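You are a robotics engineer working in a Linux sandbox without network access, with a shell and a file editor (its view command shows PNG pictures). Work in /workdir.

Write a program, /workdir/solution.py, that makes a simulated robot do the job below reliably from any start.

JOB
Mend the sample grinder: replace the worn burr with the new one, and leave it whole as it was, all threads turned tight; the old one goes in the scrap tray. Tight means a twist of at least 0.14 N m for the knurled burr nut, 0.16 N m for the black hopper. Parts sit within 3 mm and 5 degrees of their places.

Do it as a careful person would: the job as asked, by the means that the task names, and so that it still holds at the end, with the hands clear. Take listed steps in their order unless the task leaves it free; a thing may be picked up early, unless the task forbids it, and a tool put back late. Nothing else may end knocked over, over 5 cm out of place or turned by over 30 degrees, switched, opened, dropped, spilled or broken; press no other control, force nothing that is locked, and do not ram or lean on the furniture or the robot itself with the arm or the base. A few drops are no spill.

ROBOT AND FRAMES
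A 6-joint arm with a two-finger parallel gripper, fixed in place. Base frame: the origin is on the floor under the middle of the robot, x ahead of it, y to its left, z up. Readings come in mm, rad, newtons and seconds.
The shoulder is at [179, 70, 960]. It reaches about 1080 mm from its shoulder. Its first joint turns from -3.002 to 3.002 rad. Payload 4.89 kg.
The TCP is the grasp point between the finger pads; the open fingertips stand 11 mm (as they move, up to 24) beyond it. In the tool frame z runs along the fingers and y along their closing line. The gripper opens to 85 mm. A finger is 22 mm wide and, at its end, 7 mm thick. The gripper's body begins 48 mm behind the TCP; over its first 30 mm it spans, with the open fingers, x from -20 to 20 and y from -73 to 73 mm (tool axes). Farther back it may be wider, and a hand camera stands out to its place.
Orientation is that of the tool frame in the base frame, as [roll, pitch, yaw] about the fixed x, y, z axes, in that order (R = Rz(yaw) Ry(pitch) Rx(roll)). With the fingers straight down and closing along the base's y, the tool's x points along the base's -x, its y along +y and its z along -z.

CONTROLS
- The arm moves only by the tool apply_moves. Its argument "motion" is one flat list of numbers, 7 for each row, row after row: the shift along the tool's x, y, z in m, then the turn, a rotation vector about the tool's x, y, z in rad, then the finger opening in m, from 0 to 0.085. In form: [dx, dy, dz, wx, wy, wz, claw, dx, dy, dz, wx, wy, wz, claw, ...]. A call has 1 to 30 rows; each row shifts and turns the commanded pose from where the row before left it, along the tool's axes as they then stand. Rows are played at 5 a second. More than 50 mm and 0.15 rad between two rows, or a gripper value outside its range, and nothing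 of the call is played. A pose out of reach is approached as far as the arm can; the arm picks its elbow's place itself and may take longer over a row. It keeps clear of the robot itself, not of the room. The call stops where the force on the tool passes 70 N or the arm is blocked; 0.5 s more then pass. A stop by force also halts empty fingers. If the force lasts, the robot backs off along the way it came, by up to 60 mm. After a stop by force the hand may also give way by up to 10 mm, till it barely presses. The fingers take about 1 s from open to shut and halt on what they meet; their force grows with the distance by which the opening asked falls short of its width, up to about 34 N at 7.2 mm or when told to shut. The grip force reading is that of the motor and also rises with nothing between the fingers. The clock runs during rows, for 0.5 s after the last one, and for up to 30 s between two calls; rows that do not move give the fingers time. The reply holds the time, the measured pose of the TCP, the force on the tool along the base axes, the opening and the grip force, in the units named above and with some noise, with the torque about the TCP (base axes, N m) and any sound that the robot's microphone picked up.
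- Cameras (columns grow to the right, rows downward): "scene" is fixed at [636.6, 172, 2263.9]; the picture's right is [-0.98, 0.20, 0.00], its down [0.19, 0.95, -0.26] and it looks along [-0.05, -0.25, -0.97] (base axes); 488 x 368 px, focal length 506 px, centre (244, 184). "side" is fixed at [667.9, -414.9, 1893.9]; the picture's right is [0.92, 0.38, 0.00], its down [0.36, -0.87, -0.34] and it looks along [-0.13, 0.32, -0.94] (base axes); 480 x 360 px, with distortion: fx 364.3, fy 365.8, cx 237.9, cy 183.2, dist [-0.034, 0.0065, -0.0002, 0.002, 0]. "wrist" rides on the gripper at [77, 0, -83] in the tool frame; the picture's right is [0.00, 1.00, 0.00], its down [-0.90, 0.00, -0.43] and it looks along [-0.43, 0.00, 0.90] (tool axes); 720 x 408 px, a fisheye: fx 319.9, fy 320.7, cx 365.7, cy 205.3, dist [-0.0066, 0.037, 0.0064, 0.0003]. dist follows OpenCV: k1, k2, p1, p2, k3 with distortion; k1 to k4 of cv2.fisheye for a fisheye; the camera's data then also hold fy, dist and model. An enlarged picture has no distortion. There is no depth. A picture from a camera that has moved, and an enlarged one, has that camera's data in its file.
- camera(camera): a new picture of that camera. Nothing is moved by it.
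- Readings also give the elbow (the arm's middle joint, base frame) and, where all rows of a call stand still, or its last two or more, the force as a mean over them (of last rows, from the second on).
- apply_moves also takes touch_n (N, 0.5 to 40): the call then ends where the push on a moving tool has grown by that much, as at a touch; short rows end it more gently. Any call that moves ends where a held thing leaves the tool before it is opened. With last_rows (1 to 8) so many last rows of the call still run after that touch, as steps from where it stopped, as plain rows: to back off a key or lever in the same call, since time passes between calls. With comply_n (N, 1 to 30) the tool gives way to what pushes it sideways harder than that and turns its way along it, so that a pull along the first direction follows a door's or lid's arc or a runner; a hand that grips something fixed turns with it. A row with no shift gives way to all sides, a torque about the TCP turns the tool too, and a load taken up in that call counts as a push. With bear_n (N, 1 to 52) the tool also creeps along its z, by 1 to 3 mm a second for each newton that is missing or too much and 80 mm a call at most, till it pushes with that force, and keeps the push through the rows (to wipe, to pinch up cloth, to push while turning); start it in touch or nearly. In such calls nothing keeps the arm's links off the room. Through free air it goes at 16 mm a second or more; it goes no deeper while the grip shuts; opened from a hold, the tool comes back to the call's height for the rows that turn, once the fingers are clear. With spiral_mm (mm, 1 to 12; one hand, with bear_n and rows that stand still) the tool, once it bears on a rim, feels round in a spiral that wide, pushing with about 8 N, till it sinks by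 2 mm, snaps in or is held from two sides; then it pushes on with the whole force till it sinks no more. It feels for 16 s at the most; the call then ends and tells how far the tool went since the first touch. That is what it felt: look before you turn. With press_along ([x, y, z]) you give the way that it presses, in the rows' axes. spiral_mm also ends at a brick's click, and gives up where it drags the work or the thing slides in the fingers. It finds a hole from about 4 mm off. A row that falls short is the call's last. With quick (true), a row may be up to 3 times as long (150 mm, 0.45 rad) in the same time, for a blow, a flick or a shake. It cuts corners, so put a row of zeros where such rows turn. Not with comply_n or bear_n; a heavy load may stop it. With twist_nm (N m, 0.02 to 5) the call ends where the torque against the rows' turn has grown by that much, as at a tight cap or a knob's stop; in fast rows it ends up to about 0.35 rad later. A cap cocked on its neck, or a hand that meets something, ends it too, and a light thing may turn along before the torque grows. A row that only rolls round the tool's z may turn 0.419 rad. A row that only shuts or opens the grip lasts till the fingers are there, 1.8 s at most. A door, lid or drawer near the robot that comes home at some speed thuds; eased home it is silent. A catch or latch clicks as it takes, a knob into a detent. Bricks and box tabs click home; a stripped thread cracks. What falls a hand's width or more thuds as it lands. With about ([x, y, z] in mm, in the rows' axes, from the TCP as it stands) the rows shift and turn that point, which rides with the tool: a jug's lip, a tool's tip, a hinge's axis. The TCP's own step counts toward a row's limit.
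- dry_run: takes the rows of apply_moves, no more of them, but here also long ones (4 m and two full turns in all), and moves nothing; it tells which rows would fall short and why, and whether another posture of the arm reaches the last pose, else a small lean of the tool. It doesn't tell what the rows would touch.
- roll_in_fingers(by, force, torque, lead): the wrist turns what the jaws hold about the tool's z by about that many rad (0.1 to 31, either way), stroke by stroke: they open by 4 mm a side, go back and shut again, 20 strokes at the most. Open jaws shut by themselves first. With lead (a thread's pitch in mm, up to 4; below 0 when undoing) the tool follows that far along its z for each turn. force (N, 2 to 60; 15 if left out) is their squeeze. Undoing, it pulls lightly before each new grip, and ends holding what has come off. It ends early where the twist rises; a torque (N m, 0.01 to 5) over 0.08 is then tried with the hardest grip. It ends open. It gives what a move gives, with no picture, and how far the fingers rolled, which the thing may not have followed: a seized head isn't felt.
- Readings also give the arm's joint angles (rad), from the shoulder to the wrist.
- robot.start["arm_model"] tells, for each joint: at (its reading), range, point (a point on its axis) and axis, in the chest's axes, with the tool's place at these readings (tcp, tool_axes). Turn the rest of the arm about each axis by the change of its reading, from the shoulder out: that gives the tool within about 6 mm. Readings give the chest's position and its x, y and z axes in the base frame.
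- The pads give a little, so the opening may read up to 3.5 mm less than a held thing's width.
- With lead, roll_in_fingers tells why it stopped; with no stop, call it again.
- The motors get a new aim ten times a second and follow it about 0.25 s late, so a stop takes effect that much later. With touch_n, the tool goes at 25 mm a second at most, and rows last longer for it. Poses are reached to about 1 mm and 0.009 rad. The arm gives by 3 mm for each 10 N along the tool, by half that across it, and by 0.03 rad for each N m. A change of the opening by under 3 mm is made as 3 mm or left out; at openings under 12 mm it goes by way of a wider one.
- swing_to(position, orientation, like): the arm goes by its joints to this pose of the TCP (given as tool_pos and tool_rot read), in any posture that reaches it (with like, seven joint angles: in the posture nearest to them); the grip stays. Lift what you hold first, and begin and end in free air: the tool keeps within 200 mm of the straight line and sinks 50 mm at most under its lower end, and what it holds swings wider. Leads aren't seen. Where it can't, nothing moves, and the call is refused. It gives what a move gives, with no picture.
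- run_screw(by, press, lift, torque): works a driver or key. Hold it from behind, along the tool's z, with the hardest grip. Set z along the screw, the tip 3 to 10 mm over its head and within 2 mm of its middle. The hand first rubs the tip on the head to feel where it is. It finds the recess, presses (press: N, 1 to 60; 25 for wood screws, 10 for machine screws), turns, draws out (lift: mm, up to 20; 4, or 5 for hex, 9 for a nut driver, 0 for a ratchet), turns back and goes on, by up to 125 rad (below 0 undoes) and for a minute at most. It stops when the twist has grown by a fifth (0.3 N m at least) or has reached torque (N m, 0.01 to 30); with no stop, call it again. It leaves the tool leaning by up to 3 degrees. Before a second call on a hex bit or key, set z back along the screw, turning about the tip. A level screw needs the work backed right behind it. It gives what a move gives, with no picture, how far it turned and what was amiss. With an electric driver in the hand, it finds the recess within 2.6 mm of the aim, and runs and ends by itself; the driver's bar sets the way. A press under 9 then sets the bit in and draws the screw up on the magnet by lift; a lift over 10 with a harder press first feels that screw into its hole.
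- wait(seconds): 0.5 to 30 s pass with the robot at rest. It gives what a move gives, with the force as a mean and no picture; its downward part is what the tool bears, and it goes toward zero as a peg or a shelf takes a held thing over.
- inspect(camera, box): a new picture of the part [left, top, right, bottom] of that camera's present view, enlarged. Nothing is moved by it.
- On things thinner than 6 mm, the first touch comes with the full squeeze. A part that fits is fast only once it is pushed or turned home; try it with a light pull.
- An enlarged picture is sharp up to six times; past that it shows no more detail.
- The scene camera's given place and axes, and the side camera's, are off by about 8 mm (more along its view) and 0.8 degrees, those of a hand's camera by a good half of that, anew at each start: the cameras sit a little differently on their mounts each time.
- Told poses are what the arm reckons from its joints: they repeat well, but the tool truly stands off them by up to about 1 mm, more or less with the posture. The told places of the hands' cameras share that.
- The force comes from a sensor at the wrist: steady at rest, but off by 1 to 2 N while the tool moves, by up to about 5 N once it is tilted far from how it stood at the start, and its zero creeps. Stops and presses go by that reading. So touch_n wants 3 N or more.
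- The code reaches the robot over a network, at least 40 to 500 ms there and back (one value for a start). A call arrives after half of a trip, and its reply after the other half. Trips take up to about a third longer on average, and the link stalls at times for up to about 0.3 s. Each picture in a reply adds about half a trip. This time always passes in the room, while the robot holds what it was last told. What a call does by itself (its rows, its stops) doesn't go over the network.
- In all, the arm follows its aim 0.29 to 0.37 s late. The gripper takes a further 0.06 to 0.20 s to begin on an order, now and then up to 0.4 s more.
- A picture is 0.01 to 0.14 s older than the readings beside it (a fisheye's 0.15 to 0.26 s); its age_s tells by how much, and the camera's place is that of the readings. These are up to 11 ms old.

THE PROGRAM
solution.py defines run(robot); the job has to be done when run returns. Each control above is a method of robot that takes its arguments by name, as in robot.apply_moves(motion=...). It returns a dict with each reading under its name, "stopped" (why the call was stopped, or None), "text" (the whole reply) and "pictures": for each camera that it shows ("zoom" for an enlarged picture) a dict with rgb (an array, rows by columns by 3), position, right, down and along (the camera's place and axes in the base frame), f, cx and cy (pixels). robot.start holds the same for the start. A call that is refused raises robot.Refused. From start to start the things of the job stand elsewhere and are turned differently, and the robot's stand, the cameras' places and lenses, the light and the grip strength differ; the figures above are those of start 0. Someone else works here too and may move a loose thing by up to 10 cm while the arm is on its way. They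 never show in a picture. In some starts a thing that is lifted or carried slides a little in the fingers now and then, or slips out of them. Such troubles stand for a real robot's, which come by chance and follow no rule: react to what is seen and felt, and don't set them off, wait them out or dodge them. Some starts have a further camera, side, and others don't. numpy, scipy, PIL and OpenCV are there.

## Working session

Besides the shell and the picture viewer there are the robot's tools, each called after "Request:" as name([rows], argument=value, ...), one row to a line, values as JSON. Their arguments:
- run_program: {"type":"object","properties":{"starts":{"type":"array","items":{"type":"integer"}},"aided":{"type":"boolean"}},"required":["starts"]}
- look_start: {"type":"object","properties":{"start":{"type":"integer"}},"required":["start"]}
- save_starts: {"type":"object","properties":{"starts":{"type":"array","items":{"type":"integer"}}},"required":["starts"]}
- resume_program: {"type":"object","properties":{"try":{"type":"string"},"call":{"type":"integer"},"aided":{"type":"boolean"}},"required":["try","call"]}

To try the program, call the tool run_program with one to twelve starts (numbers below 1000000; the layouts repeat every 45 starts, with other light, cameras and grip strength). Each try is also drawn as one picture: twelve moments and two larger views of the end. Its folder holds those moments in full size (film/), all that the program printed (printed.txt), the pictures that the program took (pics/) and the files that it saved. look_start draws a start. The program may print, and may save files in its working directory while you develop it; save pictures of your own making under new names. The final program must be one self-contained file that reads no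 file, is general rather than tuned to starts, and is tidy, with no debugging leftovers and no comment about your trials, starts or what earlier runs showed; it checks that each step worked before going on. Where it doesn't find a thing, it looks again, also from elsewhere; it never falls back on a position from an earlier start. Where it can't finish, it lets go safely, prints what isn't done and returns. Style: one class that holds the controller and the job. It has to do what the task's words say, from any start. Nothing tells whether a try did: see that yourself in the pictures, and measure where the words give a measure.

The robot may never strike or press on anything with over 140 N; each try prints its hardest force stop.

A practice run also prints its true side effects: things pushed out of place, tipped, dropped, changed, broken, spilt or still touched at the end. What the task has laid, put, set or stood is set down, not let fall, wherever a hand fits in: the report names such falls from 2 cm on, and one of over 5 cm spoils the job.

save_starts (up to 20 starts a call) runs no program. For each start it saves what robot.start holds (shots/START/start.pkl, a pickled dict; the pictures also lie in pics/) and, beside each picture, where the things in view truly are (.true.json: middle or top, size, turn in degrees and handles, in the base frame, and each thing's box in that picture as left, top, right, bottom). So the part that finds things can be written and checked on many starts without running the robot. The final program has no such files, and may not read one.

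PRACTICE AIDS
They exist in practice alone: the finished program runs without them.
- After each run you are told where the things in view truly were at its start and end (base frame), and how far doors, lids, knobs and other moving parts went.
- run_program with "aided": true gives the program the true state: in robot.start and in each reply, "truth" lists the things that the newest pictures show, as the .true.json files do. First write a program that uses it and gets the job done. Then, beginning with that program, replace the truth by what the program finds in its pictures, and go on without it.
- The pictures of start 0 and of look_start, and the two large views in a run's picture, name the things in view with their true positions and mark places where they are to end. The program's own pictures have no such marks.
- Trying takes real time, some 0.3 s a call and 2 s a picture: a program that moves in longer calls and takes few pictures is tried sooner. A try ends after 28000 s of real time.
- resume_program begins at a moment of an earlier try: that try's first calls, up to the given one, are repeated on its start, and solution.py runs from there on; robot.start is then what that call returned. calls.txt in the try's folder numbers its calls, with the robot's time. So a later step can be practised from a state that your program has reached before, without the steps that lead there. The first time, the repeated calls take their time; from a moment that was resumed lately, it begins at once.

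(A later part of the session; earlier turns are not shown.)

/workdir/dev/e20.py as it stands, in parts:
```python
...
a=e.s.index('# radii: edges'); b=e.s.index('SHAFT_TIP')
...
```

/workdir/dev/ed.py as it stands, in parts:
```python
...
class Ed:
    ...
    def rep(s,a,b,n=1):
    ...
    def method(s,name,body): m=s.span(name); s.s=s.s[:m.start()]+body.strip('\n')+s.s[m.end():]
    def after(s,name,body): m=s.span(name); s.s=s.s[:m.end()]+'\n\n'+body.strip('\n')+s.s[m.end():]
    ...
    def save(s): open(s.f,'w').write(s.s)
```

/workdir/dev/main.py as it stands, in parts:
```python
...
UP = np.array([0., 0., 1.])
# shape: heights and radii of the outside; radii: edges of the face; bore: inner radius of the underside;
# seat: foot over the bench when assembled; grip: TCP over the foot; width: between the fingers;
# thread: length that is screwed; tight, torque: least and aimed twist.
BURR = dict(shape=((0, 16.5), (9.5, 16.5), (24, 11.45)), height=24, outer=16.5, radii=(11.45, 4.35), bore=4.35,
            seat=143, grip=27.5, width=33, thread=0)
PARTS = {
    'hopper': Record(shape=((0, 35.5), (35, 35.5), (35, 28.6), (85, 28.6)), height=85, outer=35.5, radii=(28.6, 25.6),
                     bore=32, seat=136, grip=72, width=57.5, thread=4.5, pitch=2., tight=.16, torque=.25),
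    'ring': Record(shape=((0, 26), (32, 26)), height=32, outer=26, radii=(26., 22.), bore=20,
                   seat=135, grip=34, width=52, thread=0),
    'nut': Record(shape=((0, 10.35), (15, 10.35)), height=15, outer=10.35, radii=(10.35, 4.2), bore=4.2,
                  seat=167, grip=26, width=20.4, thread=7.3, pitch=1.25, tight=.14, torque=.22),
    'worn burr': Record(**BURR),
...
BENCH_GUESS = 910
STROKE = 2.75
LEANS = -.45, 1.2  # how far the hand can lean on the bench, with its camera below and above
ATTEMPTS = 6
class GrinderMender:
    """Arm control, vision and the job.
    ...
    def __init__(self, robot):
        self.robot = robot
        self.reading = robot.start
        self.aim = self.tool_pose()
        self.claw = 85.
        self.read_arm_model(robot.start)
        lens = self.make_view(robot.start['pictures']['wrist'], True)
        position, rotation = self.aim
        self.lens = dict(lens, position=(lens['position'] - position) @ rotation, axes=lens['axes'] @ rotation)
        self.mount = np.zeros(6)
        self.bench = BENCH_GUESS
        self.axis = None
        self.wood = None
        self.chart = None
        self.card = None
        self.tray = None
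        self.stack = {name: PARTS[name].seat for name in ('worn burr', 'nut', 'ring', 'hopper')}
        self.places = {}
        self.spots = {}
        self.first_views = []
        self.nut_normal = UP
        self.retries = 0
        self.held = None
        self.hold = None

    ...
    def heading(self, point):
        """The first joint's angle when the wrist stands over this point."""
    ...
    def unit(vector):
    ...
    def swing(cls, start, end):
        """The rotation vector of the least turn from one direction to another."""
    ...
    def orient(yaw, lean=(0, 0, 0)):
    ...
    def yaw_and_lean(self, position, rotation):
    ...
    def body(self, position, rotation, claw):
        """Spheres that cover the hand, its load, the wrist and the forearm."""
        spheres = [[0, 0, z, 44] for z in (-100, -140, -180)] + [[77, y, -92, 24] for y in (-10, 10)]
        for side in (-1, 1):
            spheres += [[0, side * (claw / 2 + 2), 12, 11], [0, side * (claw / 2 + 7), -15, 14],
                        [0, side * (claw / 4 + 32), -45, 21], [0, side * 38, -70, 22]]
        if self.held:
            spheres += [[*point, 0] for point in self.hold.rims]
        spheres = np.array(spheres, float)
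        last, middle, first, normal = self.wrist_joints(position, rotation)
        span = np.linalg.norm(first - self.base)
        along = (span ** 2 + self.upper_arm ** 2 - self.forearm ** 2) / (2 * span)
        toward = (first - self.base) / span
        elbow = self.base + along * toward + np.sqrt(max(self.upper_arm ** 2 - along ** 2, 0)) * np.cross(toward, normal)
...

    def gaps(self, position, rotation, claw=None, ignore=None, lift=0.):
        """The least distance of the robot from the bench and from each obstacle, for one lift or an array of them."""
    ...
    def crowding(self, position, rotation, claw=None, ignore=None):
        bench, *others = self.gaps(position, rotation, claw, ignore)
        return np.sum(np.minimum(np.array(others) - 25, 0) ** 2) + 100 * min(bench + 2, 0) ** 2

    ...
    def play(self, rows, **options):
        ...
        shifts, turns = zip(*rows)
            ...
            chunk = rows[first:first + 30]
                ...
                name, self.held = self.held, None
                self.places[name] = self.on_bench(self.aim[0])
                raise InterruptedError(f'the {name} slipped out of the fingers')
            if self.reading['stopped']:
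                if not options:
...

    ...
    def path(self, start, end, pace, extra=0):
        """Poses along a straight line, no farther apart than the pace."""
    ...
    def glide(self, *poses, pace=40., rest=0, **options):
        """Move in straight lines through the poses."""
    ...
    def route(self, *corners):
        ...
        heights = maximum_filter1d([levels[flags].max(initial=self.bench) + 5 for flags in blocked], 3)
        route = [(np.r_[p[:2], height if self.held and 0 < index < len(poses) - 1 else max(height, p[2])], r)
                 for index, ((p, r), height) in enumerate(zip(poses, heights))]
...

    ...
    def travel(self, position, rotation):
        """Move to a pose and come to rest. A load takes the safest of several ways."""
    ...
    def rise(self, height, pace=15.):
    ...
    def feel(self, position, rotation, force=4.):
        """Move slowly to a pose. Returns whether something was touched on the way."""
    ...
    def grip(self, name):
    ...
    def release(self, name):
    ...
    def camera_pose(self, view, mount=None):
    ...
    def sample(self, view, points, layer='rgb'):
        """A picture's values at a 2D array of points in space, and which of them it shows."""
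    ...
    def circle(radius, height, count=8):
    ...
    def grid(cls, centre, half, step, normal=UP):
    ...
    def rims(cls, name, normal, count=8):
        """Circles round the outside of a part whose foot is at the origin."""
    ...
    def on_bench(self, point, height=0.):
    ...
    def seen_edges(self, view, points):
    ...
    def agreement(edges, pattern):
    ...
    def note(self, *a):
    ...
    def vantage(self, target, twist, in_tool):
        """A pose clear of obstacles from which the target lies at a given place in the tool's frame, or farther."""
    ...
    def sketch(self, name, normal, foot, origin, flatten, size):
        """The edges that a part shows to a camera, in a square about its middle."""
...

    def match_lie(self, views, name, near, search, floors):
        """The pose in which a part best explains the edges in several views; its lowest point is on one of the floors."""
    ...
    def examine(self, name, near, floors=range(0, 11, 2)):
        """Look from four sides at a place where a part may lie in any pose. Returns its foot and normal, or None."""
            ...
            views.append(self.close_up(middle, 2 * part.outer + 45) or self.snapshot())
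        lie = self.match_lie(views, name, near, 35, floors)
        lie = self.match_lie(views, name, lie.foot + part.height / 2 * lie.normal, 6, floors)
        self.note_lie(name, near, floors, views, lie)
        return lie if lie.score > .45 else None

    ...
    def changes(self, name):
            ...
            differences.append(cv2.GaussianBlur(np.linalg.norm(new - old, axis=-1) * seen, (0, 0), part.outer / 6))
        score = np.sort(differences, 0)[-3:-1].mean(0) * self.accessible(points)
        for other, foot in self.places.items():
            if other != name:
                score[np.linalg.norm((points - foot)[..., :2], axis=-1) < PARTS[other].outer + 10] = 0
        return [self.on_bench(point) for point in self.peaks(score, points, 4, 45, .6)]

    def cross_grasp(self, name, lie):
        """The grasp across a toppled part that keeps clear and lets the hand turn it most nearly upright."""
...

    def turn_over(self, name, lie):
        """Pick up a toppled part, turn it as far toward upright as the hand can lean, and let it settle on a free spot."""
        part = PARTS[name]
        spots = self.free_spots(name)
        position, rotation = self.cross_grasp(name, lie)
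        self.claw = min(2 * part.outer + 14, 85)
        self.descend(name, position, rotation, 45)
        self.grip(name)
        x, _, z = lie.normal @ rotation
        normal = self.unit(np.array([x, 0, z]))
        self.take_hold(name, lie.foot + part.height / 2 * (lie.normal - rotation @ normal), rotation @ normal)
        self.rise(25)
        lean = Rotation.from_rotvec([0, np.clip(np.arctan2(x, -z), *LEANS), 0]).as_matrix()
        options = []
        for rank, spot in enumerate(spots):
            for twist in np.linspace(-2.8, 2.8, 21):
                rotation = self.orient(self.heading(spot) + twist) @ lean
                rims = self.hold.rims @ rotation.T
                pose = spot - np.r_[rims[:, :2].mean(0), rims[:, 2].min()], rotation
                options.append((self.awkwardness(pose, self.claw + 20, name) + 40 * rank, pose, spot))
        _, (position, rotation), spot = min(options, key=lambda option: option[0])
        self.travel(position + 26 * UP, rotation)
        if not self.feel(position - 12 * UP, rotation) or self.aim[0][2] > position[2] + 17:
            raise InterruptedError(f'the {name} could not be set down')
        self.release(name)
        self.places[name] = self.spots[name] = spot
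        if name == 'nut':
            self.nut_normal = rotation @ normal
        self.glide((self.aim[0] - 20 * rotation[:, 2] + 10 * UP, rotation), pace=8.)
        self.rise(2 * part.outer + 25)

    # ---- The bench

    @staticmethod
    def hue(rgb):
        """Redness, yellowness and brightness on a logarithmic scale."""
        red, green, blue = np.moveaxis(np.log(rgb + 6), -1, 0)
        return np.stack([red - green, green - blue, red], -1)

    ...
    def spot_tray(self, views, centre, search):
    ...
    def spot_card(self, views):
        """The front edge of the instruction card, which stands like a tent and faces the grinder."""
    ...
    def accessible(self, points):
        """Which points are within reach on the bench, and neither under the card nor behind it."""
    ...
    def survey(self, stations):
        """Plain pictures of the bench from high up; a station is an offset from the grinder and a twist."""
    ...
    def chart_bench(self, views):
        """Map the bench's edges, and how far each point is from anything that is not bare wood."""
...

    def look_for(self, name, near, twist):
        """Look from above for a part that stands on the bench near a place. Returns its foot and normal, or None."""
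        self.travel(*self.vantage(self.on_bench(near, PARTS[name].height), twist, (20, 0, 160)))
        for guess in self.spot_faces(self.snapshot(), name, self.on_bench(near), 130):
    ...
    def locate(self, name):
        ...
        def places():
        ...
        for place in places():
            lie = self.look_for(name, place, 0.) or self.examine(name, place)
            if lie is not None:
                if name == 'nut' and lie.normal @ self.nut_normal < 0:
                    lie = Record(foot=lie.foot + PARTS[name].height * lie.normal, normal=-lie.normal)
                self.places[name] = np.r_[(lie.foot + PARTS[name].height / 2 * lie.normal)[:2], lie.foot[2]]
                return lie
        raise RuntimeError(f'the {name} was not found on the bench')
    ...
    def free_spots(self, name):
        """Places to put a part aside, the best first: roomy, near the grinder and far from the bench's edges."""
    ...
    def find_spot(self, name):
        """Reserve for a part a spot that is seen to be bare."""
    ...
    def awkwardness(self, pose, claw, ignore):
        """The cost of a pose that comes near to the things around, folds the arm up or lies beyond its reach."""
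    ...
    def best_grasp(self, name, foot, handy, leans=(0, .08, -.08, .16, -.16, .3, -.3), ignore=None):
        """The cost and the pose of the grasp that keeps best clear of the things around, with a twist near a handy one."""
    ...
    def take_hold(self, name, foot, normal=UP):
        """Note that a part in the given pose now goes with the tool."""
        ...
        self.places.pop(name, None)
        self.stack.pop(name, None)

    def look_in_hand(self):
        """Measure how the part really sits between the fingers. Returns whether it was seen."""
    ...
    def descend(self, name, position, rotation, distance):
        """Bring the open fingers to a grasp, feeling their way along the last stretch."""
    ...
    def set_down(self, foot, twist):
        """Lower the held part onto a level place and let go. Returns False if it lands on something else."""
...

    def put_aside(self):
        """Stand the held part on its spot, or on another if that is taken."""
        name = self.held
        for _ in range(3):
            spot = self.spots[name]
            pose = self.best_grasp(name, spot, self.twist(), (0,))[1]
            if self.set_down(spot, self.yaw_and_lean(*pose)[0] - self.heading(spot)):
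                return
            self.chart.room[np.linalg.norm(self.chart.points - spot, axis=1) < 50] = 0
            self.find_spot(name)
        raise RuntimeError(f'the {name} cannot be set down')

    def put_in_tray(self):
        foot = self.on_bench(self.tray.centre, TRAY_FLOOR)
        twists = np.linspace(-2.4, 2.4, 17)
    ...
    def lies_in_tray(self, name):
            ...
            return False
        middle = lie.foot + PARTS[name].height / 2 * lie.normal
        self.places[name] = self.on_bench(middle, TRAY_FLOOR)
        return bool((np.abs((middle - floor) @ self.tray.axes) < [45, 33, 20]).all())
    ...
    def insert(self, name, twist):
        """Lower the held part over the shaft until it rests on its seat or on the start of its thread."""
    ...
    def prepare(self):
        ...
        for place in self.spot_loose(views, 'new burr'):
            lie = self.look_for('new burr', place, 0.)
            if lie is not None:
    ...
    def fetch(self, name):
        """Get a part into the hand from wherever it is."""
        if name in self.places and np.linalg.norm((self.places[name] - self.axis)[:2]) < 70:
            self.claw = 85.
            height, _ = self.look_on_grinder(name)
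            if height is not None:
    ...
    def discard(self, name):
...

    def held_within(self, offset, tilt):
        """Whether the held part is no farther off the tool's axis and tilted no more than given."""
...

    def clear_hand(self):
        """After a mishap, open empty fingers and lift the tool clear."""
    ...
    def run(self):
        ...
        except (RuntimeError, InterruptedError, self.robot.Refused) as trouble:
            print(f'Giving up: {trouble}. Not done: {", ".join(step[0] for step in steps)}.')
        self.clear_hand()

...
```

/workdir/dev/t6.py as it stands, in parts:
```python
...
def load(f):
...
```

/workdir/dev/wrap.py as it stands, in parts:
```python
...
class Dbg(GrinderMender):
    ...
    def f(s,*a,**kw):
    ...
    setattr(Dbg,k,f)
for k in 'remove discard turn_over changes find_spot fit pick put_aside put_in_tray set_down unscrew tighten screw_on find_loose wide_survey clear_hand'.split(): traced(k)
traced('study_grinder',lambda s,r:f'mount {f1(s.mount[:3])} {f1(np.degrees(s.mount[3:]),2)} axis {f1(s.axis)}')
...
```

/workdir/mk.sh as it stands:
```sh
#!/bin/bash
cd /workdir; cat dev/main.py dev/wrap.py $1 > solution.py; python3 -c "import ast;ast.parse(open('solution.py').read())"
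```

View /workdir/m.png

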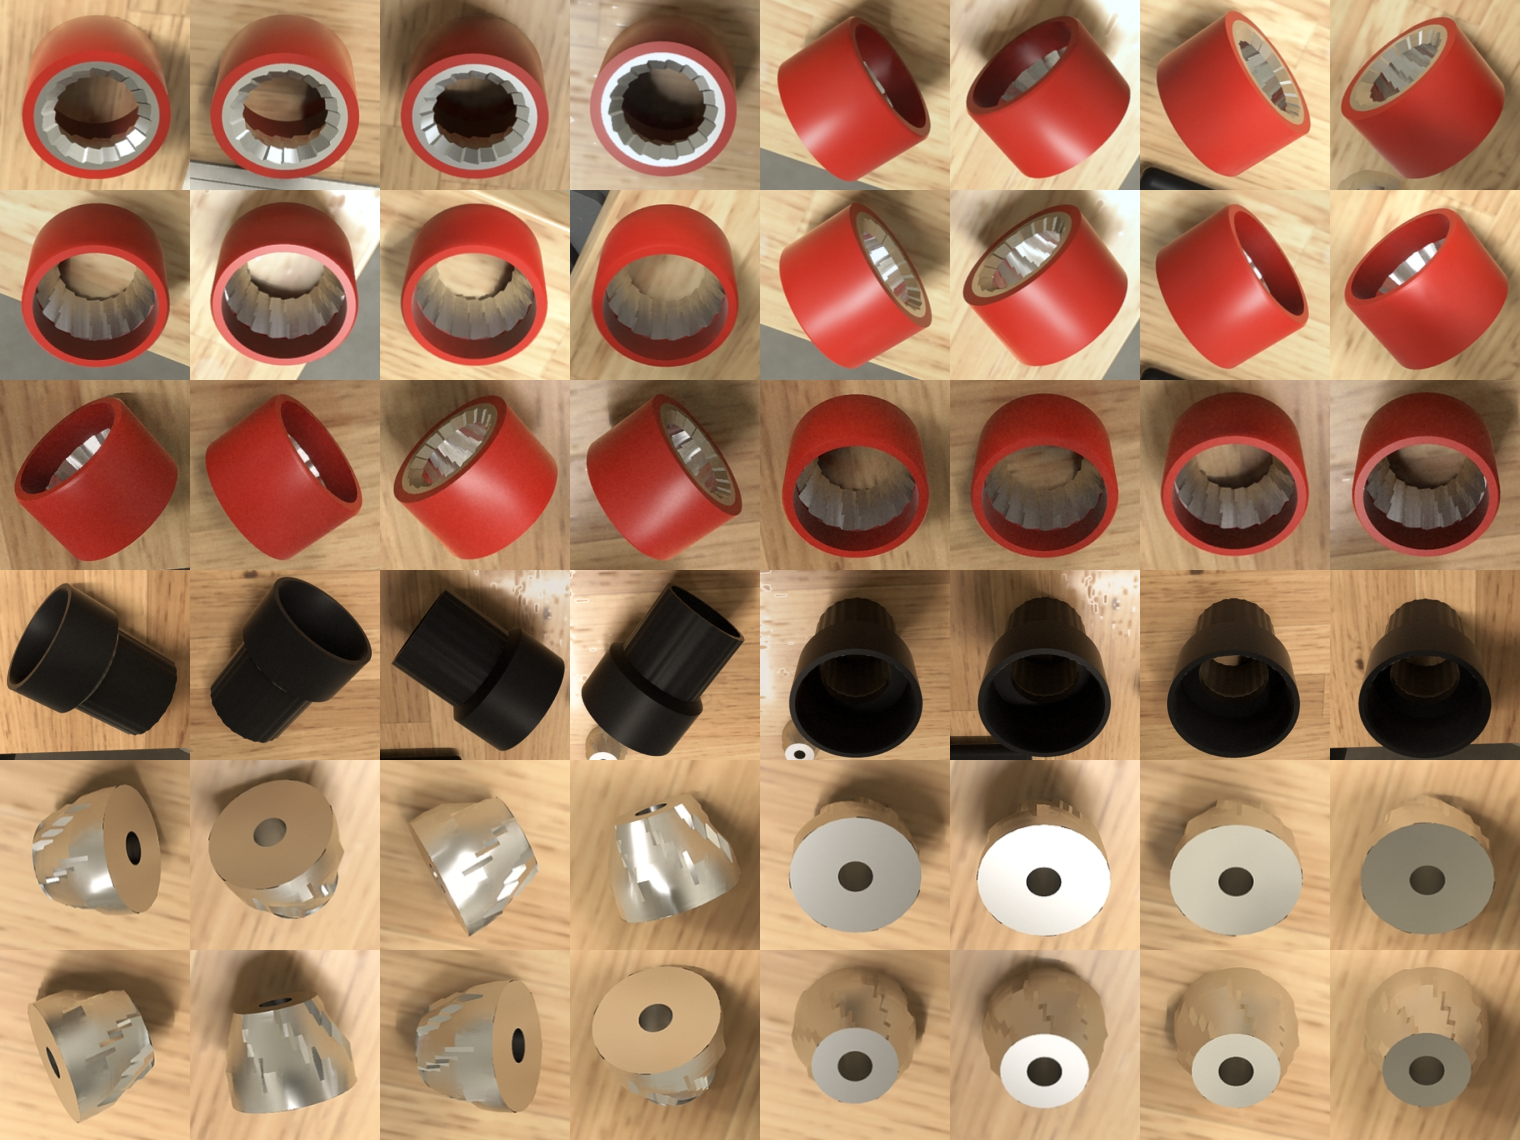

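```bash
cd /workdir && cat dev/t6.py | head -30; cat > /tmp/e.py <<'EOF'
import sys; sys.path.insert(0,'dev')
from ed import Ed
e=Ed()
e.rep("""# seat: foot over""","""# lying: tilt when on its side; seat: foot over""")
e.rep("""            seat=143, grip=27.5""","""            lying=1.92, seat=143, grip=27.5""")
e.rep("(35, 35.5), (35, 28.6), (85, 28.6))","(33, 35.5), (40, 28.6), (85, 28.6))")
e.rep("bore=32, seat=136","bore=32, lying=1.69, seat=136")
e.rep("""bore=20,
                   seat=135""","""bore=22.7,
                   lying=1.57, seat=135""")
e.rep("""                  seat=167""","""                  lying=1.57, seat=167""")
e.method('match_lie','''
    def match_lies(self, views, name, near, search, floors, normals):
        """For each normal, the place at which a part best explains the edges in several views.

        The part's lowest point is on one of the floors. Poses in which it can rest by itself are favoured.
        """
        part = PARTS[name]
        step = np.hypot(part.height, 2 * part.outer) / 48
        points = self.grid(self.on_bench(near, np.mean(floors) + part.outer), search + 50 * step, step)
        cameras = [(self.camera_pose(view)[0], self.seen_edges(view, points)) for view in views]
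        lies = []
        for normal in normals:
            foot = self.on_bench(near, -self.rims(name, normal, 24)[..., 2].min())
            feet = np.vstack([self.grid(foot + floor * UP, search, step) for floor in floors]) - part.height / 2 * normal * [1, 1, 0]
            scores = []
            for origin, edges in cameras:
                def flatten(spots):
                    rays = spots - origin
                    return ((origin + rays * (points[0, 0, 2] - origin[2]) / rays[..., 2:] - points[0, 0]) / step)[..., :2]

                pattern = self.sketch(name, normal, feet.mean((0, 1)), origin, flatten, 81)
                score = self.agreement(edges, pattern) / np.sqrt(np.abs(pattern).sum() * 500)
                scores.append(cv2.remap(score, flatten(feet + part.height / 2 * normal).astype(np.float32), None, cv2.INTER_LINEAR))
            score = np.mean(scores, 0)
            resting = np.abs(np.cos([0, part.lying, np.pi]) - normal[2]).min() < .002
            lies.append(Record(score=score.max() + .08 * resting, normal=normal,
                               foot=feet[np.unravel_index(score.argmax(), score.shape)]))
        return sorted(lies, key=lambda lie: -lie.score)

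    def find_lie(self, views, name, near, floors):
        """The pose of a part near a place that agrees best with several views."""
        part = PARTS[name]

        def normals(count):
            return np.vstack([self.circle(np.sin(tilt), np.cos(tilt), int(count * np.sin(tilt)) + 1)
                              for tilt in np.r_[np.linspace(0, np.pi, 13), part.lying]])

        fine = normals(71.9)
        lies = [self.match_lies(views, name, self.middle(name, lie), 5, floors, fine[fine @ lie.normal > .96])[0]
                for lie in self.match_lies(views, name, near, 40, floors, normals(29.9))[:4]]
        lie = max(lies, key=lambda lie: lie.score)
        if name == 'ring':
            facing = [(self.unit(self.camera_pose(view)[0] - self.middle(name, lie)) @ lie.normal, view) for view in views]
            share, view = max(facing, key=lambda pair: abs(pair[0]))
            lie = lie if share > 0 else self.reverse(name, lie)
            if self.lined_with_red(view, lie.foot + part.height * lie.normal, lie.normal):
                lie = self.reverse(name, lie)
        return lie

    @staticmethod
    def middle(name, lie):
        return lie.foot + PARTS[name].height / 2 * lie.normal

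    @staticmethod
    def reverse(name, lie):
        return Record(**dict(vars(lie), foot=lie.foot + PARTS[name].height * lie.normal, normal=-lie.normal))

    def lined_with_red(self, view, centre, normal):
        """Whether an end of the ring shows the red wall that lines its foot, not the steel at its top."""
        spokes = Rotation.from_rotvec(self.swing(UP, normal)).apply(self.circle(19.5, 0, 36))
        far = spokes[np.argsort(spokes @ (self.camera_pose(view)[0] - centre))[:9]]
        red, yellow, _ = (self.hue(self.sample(view, centre + far[None])[0][0]) - self.wood).T
        self.note('lined', np.median(red - yellow))
        return np.median(red - yellow) > .4
''')
e.rep("""        lie = self.match_lie(views, name, near, 35, floors)
        lie = self.match_lie(views, name, lie.foot + part.height / 2 * lie.normal, 6, floors)
""","""        lie = self.find_lie(views, name, near, floors)
""")
e.rep("""        return np.sum(np.minimum(np.array(others) - 25, 0) ** 2) + 100 * min(bench + 2, 0) ** 2""",
"""        others = np.array(others)
        return np.sum(np.minimum(others - 25, 0) ** 2 + 40 * np.minimum(others - 3, 0) ** 2) + 100 * min(bench + 2, 0) ** 2""")
e.save()
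EOF
python3 /tmp/e.py; cat > dev/t13.py <<'EOF'
import pickle,sys,glob,numpy as np,time
sys.path.insert(0,'dev'); import main
from multiprocessing import Pool
def one(f):
    d=pickle.load(open(f,'rb'))
    g=main.GrinderMender.__new__(main.GrinderMender); g.mount=d['mount']; g.axis=d['axis']; g.bench=d['bench']; g.wood=d['wood']
    notes=[]; g.note=lambda *a:notes.append(round(float(a[1]),2))
    views=[dict(v,rgb=v['rgb'].astype(np.float32),tone=np.sqrt(v['rgb'].astype(np.float32)+4)) for v in d['views']]
    t0=time.process_time(); lie=g.find_lie(views,d['name'],d['near'],d['floors']); t=d['truth']
    az=np.degrees(np.arctan2(lie.normal[1],lie.normal[0]))
    return f"{f[5:]} {d['name']} sc {lie.score:.2f} tilt {np.degrees(np.arccos(lie.normal[2])):.0f}/{t['tilt']} az {az:.0f}/{t['yaw']} err {np.round(g.middle(d['name'],lie)-t['centre'],1)} {notes} cpu {time.process_time()-t0:.0f}"
if __name__=='__main__':
    fs=sorted(sum([glob.glob(a) for a in sys.argv[1:]],[]))
    with Pool(4) as p:
        for r in p.imap(one,fs): print(r)
EOF
nproc; OMP_NUM_THREADS=1 python3 dev/t13.py 'runs/018*/lie*.pkl' 'runs/016_start1/lie*.pkl' 'runs/016_start[27]/lie00*.pkl'
```

```text
import sys,pickle,time,glob; sys.path.insert(0,'dev')
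from main import *
np.set_printoptions(precision=2,suppress=True,linewidth=170)
def load(f):
    d=pickle.load(open(f,'rb')); s=int(f.split('start')[1].split('/')[0])
    g=GrinderMender(Record(start=pickle.load(open(f'shots/{s%45}/start.pkl','rb')))); g.mount=d['mount']; g.axis=d['axis']; g.bench=d['bench']
    V=[dict(v,rgb=v['rgb'].astype(np.float32),tone=np.sqrt(v['rgb'].astype(np.float32)+4)) for v in d['views']]
    g.wood=np.median([g.wood_colour(w) for w in V],0)
    return s,g,V,d['truth']
if __name__=='__main__':
    out=[]
    for f in sorted(glob.glob('runs/011_*/survey.pkl'))[:8:2]:
        s,g,V,T=load(f); P=g.grid(g.axis,520,4)[::-1]
        row=[]
        for v in (V[0],V[2],V[4],V[5]):
            rgb,seen=g.sample(v,P); row.append(rgb*seen[...,None])
        row.append(np.repeat(g.woodiness(V,P)[...,None],3,2)*255)
        out.append(np.hstack(row)); print(s,T['grinder leaflet']['centre']-g.axis)
    cv2.imwrite('/tmp/m.png',np.vstack(out)[...,::-1])
2
016_start1/lie0074.pkl hopper sc 0.91 tilt 0/0 az 0/22.0 err [-0.1 -0.2  0.6] [] cpu 5
016_start1/lie0091.pkl hopper sc 0.75 tilt 97/97 az 25/-87.0 err [-1.6 -2.1  0. ] [] cpu 5
016_start1/lie0108.pkl hopper sc 0.42 tilt 97/97 az -15/73.0 err [ 3.  13.7  4.2] [] cpu 5
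016_start1/lie0118.pkl hopper sc 0.42 tilt 97/97 az -15/73.0 err [ 0.7 13.7  6.2] [] cpu 5
016_start1/lie0142.pkl hopper sc 0.36 tilt 180/97 az 0/73.0 err [103.3  -7.5   8.6] [] cpu 5
016_start1/lie0152.pkl hopper sc 0.72 tilt 97/97 az -25/73.0 err [-1.  1.  0.] [] cpu 5
016_start2/lie0083.pkl ring sc 1.04 tilt 0/0 az 0/105.0 err [-0.9  0.4  0.3] [0.09] cpu 7
016_start7/lie0079.pkl ring sc 1.07 tilt 0/0 az 0/-172.0 err [-0.5  0.4  0. ] [0.04] cpu 7
016_start7/lie0097.pkl ring sc 1.04 tilt 0/0 az 0/-41.0 err [-1.2  0.1  0. ] [0.01] cpu 7
018_start1/lie0084.pkl hopper sc 0.78 tilt 97/97 az -125/-37.0 err [-0.  0. -0.] [] cpu 5
018_start1/lie0104.pkl hopper sc 0.91 tilt 180/180 az 0/-145.0 err [0.  0.  0.5] [] cpu 5
018_start1/lie0125.pkl hopper sc 0.67 tilt 97/97 az 55/146.0 err [0. 0. 1.] [] cpu 5
018_start1/lie0135.pkl hopper sc 0.67 tilt 97/97 az 55/146.0 err [0. 0. 1.] [] cpu 5
018_start1/lie0157.pkl hopper sc 0.90 tilt 0/0 az 0/11.0 err [0.  0.  0.5] [] cpu 5
018_start10/lie0134.pkl nut sc 0.74 tilt 90/90 az 35/128.0 err [-1.1  0.5 -0.9] [] cpu 17
018_start10/lie0152.pkl nut sc 0.98 tilt 180/180 az 0/92.0 err [-0.5  0.  -0.7] [] cpu 17
018_start10/lie0173.pkl nut sc 0.75 tilt 90/90 az -140/128.0 err [-1.6  0.  -0.9] [] cpu 17
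018_start10/lie0185.pkl nut sc 0.75 tilt 90/90 az 40/128.0 err [-1.1  0.  -0.9] [] cpu 17
018_start10/lie0206.pkl nut sc 0.96 tilt 0/0 az 0/92.0 err [-1.1 -0.5 -0.7] [] cpu 16
018_start2/lie0094.pkl ring sc 0.73 tilt 90/90 az 60/-30.0 err [-0.   0.   1.3] [0.94] cpu 7
018_start2/lie0113.pkl ring sc 0.99 tilt 180/180 az -180/-73.0 err [0.  0.  0.3] [0.54] cpu 7
018_start2/lie0135.pkl ring sc 0.70 tilt 90/90 az -125/149.0 err [ 0.  -1.3  0.2] [0.28] cpu 7
018_start2/lie0145.pkl ring sc 0.71 tilt 90/90 az -125/149.0 err [ 0.  -1.3  0.2] [1.12] cpu 7
018_start2/lie0167.pkl ring sc 1.00 tilt 180/180 az -180/-73.0 err [0.  0.  0.3] [0.69] cpu 7
018_start4/lie0051.pkl new burr sc 0.55 tilt 110/110 az 37/-54.0 err [0.9 0.  0.2] [] cpu 10
018_start4/lie0070.pkl new burr sc 0.78 tilt 180/180 az 0/-64.0 err [ 0.   0.  -0.6] [] cpu 9
018_start4/lie0090.pkl new burr sc 0.59 tilt 110/110 az -154/-15.0 err [0.  0.9 0.3] [] cpu 10
018_start4/lie0100.pkl new burr sc 0.59 tilt 110/110 az -154/-15.0 err [0.  0.9 0.3] [] cpu 10
018_start4/lie0121.pkl new burr sc 0.79 tilt 0/0 az 0/-136.0 err [ 0.   0.  -0.6] [] cpu 10
018_start5/lie0142.pkl nut sc 0.73 tilt 90/90 az 35/-55.0 err [ 0.  -1.1  1.9] [] cpu 17
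018_start5/lie0161.pkl nut sc 0.97 tilt 0/180 az 0/-19.0 err [ 0.5 -1.1  2. ] [] cpu 17
018_start5/lie0182.pkl nut sc 0.73 tilt 90/90 az -145/124.0 err [-0.5 -0.5  1.9] [] cpu 17
018_start5/lie0193.pkl nut sc 0.73 tilt 90/90 az 35/124.0 err [-0.5 -0.5  1.9] [] cpu 17
018_start5/lie0214.pkl nut sc 0.96 tilt 180/0 az 0/123.0 err [ 0.  -0.5  2. ] [] cpu 16
018_start6/lie0076.pkl hopper sc 0.70 tilt 97/97 az 60/143.0 err [0.  0.  0.2] [] cpu 5
018_start6/lie0095.pkl hopper sc 0.93 tilt 180/180 az 0/-151.0 err [0.  0.  0.6] [] cpu 5
018_start6/lie0116.pkl hopper sc 0.75 tilt 97/97 az -120/-37.0 err [0.  0.  0.2] [] cpu 5
018_start6/lie0126.pkl hopper sc 0.75 tilt 97/97 az -120/-37.0 err [0.  0.  0.2] [] cpu 5
018_start6/lie0147.pkl hopper sc 0.95 tilt 0/0 az 0/94.0 err [0.  0.  0.6] [] cpu 5
018_start7/lie0089.pkl ring sc 0.73 tilt 90/90 az -150/-59.0 err [0. 0. 1.] [-0.05] cpu 7
018_start7/lie0108.pkl ring sc 1.02 tilt 180/180 az -180/36.0 err [0. 0. 0.] [0.86] cpu 7
018_start7/lie0129.pkl ring sc 0.74 tilt 90/90 az 35/-57.0 err [-1.3  1.3  1. ] [0.91] cpu 7
018_start7/lie0139.pkl ring sc 0.74 tilt 90/90 az 35/-57.0 err [-1.3  1.3  1. ] [0.98] cpu 7
018_start7/lie0161.pkl ring sc 1.02 tilt 180/180 az -180/126.0 err [-1.3  0.   0. ] [0.56] cpu 7
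```

```bash
cd /workdir && cp dev/main.py dev/main_v3.py && cat > /tmp/e.py <<'EOF'
import sys; sys.path.insert(0,'dev')
from ed import Ed
e=Ed()
e.rep("""        self.spots = {}
""","""        self.spots = {}
        self.fallen = set()
""")
e.rep("""                self.places[name] = self.on_bench(self.aim[0])
""","""                self.places[name] = self.on_bench(self.aim[0])
                self.fallen.add(name)
""")
e.rep("""        self.stack.pop(name, None)
""","""        self.stack.pop(name, None)
        self.fallen.discard(name)
""")
e.rep("""            score = np.mean(scores, 0)
""","""            score = np.mean(scores, 0) * self.vacant(feet + part.height / 2 * normal, name, 0)
""")
e.rep("""near, 40, floors, normals(29.9))""","""near, 30 + part.outer, floors, normals(29.9))""")
e.rep("""        if name == 'ring':
            facing = [(self.unit(self.camera_pose(view)[0] - self.middle(name, lie)) @ lie.normal, view) for view in views]
            share, view = max(facing, key=lambda pair: abs(pair[0]))
            lie = lie if share > 0 else self.reverse(name, lie)
            if self.lined_with_red(view, lie.foot + part.height * lie.normal, lie.normal):
                lie = self.reverse(name, lie)
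        return lie
""","""        if name == 'ring' and sum(self.ring_reversed(view, lie) for view in views) > 0:
            return self.reverse(name, lie)
        return lie
""")
e.method('lined_with_red','''
    def ring_reversed(self, view, lie):
        """A view's evidence that the ring's ends were mixed up: its foot is lined with red, its top with steel."""
        toward = self.unit(self.camera_pose(view)[0] - self.middle('ring', lie))
        facing = toward @ lie.normal
        spokes = Rotation.from_rotvec(self.swing(UP, lie.normal)).apply(self.circle(19.5, 0, 36))
        far = lie.foot + (facing > 0) * PARTS['ring'].height * lie.normal + spokes[np.argsort(spokes @ toward)[:9]]
        red, yellow, _ = (self.hue(self.sample(view, far[None])[0][0]) - self.wood).T
        self.note('lined', facing * (np.median(red - yellow) - .35))
        return facing * (np.median(red - yellow) - .35)
''')
e.rep("return lie if lie.score > .45 else None","return lie if lie.score > .5 else None")
e.rep("""        score = np.sort(differences, 0)[-3:-1].mean(0) * self.accessible(points)
        for other, foot in self.places.items():
            if other != name:
                score[np.linalg.norm((points - foot)[..., :2], axis=-1) < PARTS[other].outer + 10] = 0
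""","""        score = np.sort(differences, 0)[-3:-1].mean(0) * self.accessible(points) * self.vacant(points, name, 10)
""")
e.after('inland','''
    def vacant(self, points, name, margin):
        """Which points are not taken by another part that is known to be on the bench."""
        free = np.ones(points.shape[:-1], bool)
        for other, foot in self.places.items():
            if other != name:
                free &= np.linalg.norm((points - foot)[..., :2], axis=-1) > PARTS[other].outer + margin
        return free
''')
e.method('turn_over','''
    def turn_over(self, name, lie):
        """Pick up a toppled part and lay it down more nearly upright."""
        part = PARTS[name]
        position, rotation = self.cross_grasp(name, lie)
        self.claw = min(2 * part.outer + 14, 85)
        self.descend(name, position, rotation, 45)
        self.grip(name)
        normal = rotation @ self.unit(lie.normal @ rotation * [1, 0, 1])
        self.take_hold(name, self.middle(name, lie) - part.height / 2 * normal, normal)
        self.rise(25)
        self.lay_down()

    def lay_down(self):
        """Turn the held part as far toward upright as the hand can lean, and let it settle on a free spot."""
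        name = self.held
        x, _, z = self.hold.normal
        lean = Rotation.from_rotvec([0, np.clip(np.arctan2(x, -z), *LEANS), 0]).as_matrix()
        options = []
        for rank, spot in enumerate(self.free_spots(name)):
            for twist in np.linspace(-2.8, 2.8, 21):
                rotation = self.orient(self.heading(spot) + twist) @ lean
                rims = self.hold.rims @ rotation.T
                pose = spot - np.r_[rims[:, :2].mean(0), rims[:, 2].min()], rotation
                options.append((self.awkwardness(pose, self.claw + 25, name) + 40 * rank, pose, spot))
        _, (position, rotation), spot = min(options, key=lambda option: option[0])
        self.travel(position + 26 * UP, rotation)
        if not self.feel(position - 12 * UP, rotation) or self.aim[0][2] > position[2] + 17:
            self.rule_out(spot)
            raise InterruptedError(f'the {name} could not be laid down')
        self.release(name)
        self.places[name] = self.spots[name] = spot
        self.fallen.add(name)
        if name == 'nut':
            self.nut_normal = rotation @ self.hold.normal
        self.glide((self.aim[0] - 20 * rotation[:, 2] + 10 * UP, rotation), pace=8.)
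        self.rise(2 * PARTS[name].outer + 25)
''')
e.rep("""            lie = self.look_for(name, place, 0.) or self.examine(name, place)
            if lie is not None:
                if name == 'nut' and lie.normal @ self.nut_normal < 0:
                    lie = Record(foot=lie.foot + PARTS[name].height * lie.normal, normal=-lie.normal)
                self.places[name] = np.r_[(lie.foot + PARTS[name].height / 2 * lie.normal)[:2], lie.foot[2]]
""","""            lie = self.look_for(name, place)
            if name in self.fallen and lie is not None:
                lie = self.examine(name, lie.foot)
            lie = lie or self.examine(name, place)
            if lie is not None:
                if name == 'nut' and lie.normal @ self.nut_normal < 0:
                    lie = self.reverse(name, lie)
                self.places[name] = np.r_[self.middle(name, lie)[:2], lie.foot[2]]
""")
e.rep("def look_for(self, name, near, twist):","def look_for(self, name, near):")
e.rep("self.travel(*self.vantage(self.on_bench(near, PARTS[name].height), twist, (20, 0, 160)))","self.travel(*self.vantage(self.on_bench(near, PARTS[name].height), 0., (20, 0, 160)))")
e.rep("self.look_for('new burr', place, 0.)","self.look_for('new burr', place)")
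e.rep("middle = lie.foot + PARTS[name].height / 2 * lie.normal\n","middle = self.middle(name, lie)\n")
e.after('free_spots','''
    def rule_out(self, spot):
        self.chart.room[np.linalg.norm(self.chart.points - spot, axis=1) < 50] = 0
''')
e.method('put_aside','''
    def put_aside(self):
        """Stand the held part on its spot, or on another if that is taken."""
        name = self.held
        for _ in range(3):
            if name not in self.spots:
                self.find_spot(name)
            spot = self.spots[name]
            pose = self.best_grasp(name, spot, self.twist(), (0,))[1]
            if self.set_down(spot, self.yaw_and_lean(*pose)[0] - self.heading(spot)):
                return
            self.rule_out(self.spots.pop(name))
        raise RuntimeError(f'the {name} cannot be set down')
''')
e.rep('''        """Get a part into the hand from wherever it is."""
''','''        """Get a part into the hand from wherever it is."""
        if self.held and self.held_askew():
            self.lay_down()
''')
e.after('held_within','''
    def held_askew(self):
        return -self.hold.normal[2] < np.cos(.4)
''')
e.after('clear_hand','''
    def let_go(self):
        """Leave a held part on the bench, or else on whatever is below it, and lift the open hand clear."""
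        try:
            if self.held:
                self.clear_hand()
                self.lay_down() if self.held_askew() else self.put_aside()
        except (RuntimeError, InterruptedError, self.robot.Refused):
            if self.held:
                self.feel(self.on_bench(self.aim[0]), self.aim[1])
                self.release(self.held)
        self.clear_hand()
''')
e.rep("""            print(f'Giving up: {trouble}. Not done: {", ".join(step[0] for step in steps)}.')
        self.clear_hand()""","""            print(f'Giving up: {trouble}. Not done: {", ".join(step[0] for step in steps)}.')
        self.let_go()""")
# carry height
e.rep("""        route = [(np.r_[p[:2], height if""","""        if self.held:
            heights = np.maximum(heights, [self.bench + CARRY - (self.hold.rims @ r[2]).min() for _, r in poses])
        route = [(np.r_[p[:2], height if""")
e.rep("STROKE = 2.75\n","CARRY = 27  # a load's least height over the bench\nSTROKE = 2.75\n")
e.save()
EOF
python3 /tmp/e.py && sed -i 's/g.wood=d\[.wood.\]$/g.wood=d["wood"]; g.places={}/' dev/t13.py && OMP_NUM_THREADS=1 python3 dev/t13.py 'runs/018_start[27]/lie*.pkl' 'runs/016_start1/lie01*.pkl' 'runs/016_start[27]/lie00*.pkl' && sed -i "s/'remove discard turn_over/'remove discard turn_over lay_down/" dev/wrap.py && cat > dev/t14.py <<'EOF'
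import sys; sys.path.insert(0,'dev')
from t6 import *
for f in sorted(glob.glob('runs/01[58]_*/survey.pkl')):
    s,g,V,T=load(f); g.card=g.spot_card(V); g.tray=g.spot_tray(V,g.axis,420); g.chart_bench(V)
    if '018' in f and s not in (8,): continue
    g.stack={'worn burr':143}; g.places={'new burr':g.on_bench(T['new burr']['centre'])}
    for n in ('hopper','ring'): g.places[n]=g.free_spots(n)[0]
    name='nut'; out=[]
    for name in ('nut','hopper'):
        lean=Rotation.from_rotvec([0,1.2,0]).as_matrix(); opts=[]
        for rank,spot in enumerate(g.free_spots(name)):
            for tw in np.linspace(-2.8,2.8,21):
                R=g.orient(g.heading(spot)+tw)@lean; pose=(spot+(23 if name=='nut' else 60)*UP-18*R[:,2]*[1,1,0],R)
                opts.append((g.awkwardness(pose,PARTS[name].width+16,name)+40*rank,rank,tw,g.gaps(*pose,PARTS[name].width+16,name)[1:].min()))
        out.append(np.array(min(opts)))
    print(s,*out)
EOF
python3 dev/t14.py
```

```text
016_start1/lie0108.pkl hopper sc 0.70 tilt 97/97 az -25/73.0 err [-1.6  2.2  0. ] [] cpu 7
016_start1/lie0118.pkl hopper sc 0.69 tilt 97/97 az -25/73.0 err [-1.6 -0.1  0. ] [] cpu 7
016_start1/lie0142.pkl hopper sc 0.38 tilt 180/97 az 0/73.0 err [ 98.7 -12.1   8.6] [] cpu 7
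016_start1/lie0152.pkl hopper sc 0.72 tilt 97/97 az -25/73.0 err [-1.  1.  0.] [] cpu 7
016_start2/lie0083.pkl ring sc 1.04 tilt 0/0 az 0/105.0 err [-0.9  0.4  0.3] [-0.29, -0.26, -0.26, -0.24] cpu 10
016_start7/lie0079.pkl ring sc 1.07 tilt 0/0 az 0/-172.0 err [-0.5  0.4  0. ] [-0.27, -0.27, -0.23, -0.22] cpu 10
016_start7/lie0097.pkl ring sc 1.04 tilt 0/0 az 0/-41.0 err [-1.2  0.1  0. ] [-0.22, -0.24, -0.26, -0.31] cpu 10
018_start2/lie0094.pkl ring sc 0.73 tilt 90/90 az 60/-30.0 err [-0.   0.   1.3] [0.21, 0.25, 0.12, 0.15] cpu 10
018_start2/lie0113.pkl ring sc 0.99 tilt 180/180 az -180/-73.0 err [0.  0.  0.3] [0.16, 0.17, 0.28, 0.34] cpu 10
018_start2/lie0135.pkl ring sc 0.70 tilt 90/90 az -125/149.0 err [ 0.  -1.3  0.2] [-0.1, -0.03, -0.22, -0.34] cpu 10
018_start2/lie0145.pkl ring sc 0.71 tilt 90/90 az -125/149.0 err [ 0.  -1.3  0.2] [-0.35, -0.23, -0.05, -0.1] cpu 10
018_start2/lie0167.pkl ring sc 1.00 tilt 180/180 az -180/-73.0 err [0.  0.  0.3] [0.29, 0.35, 0.12, 0.2] cpu 10
018_start7/lie0089.pkl ring sc 0.73 tilt 90/90 az -150/-59.0 err [0. 0. 1.] [-0.31, -0.27, -0.18, -0.13] cpu 10
018_start7/lie0108.pkl ring sc 1.02 tilt 180/180 az -180/36.0 err [0. 0. 0.] [0.38, 0.43, 0.22, 0.37] cpu 10
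018_start7/lie0129.pkl ring sc 0.74 tilt 90/90 az 35/-57.0 err [-1.3  1.3  1. ] [0.13, 0.11, 0.23, 0.17] cpu 10
018_start7/lie0139.pkl ring sc 0.74 tilt 90/90 az 35/-57.0 err [-1.3  1.3  1. ] [-0.18, -0.26, -0.12, -0.12] cpu 10
018_start7/lie0161.pkl ring sc 1.02 tilt 180/180 az -180/126.0 err [-1.3  0.   0. ] [0.48, 0.43, 0.18, 0.23] cpu 10
1 [572.5    3.     1.96  25.92] [48.46  0.    2.8  27.44]
10 [380.04   3.     1.4   24.87] [30.79  0.    2.8  34.65]
12 [281.87   4.     1.12  21.23] [71.6   1.    0.56 20.24]
13 [506.14   5.    -1.4   15.98] [213.39   4.     2.8   20.24]
14 [169.87   0.     1.4   27.27] [208.39   1.     1.12  20.24]
16 [347.18   3.    -1.68  26.4 ] [289.72   0.     1.4   29.42]
2 [108.52   1.     0.84  20.71] [112.76   2.     0.56  20.24]
4 [341.92   5.     1.12  71.35] [35.07  0.    2.8  28.24]
5 [318.28   2.     1.12  14.65] [48.01  0.    2.8  61.28]
6 [605.15   6.    -1.68  17.38] [287.04   0.     1.4   37.4 ]
7 [338.16   0.    -1.68  27.97] [51.51  0.    2.8  63.01]
8 [290.69   6.     0.84  25.02] [348.     5.     1.12  23.25]
8 [311.91   1.     1.4   27.92] [347.99   5.     1.12  23.25]
```

```bash
cd /workdir && ./mk.sh
```

```text
(no output)
```

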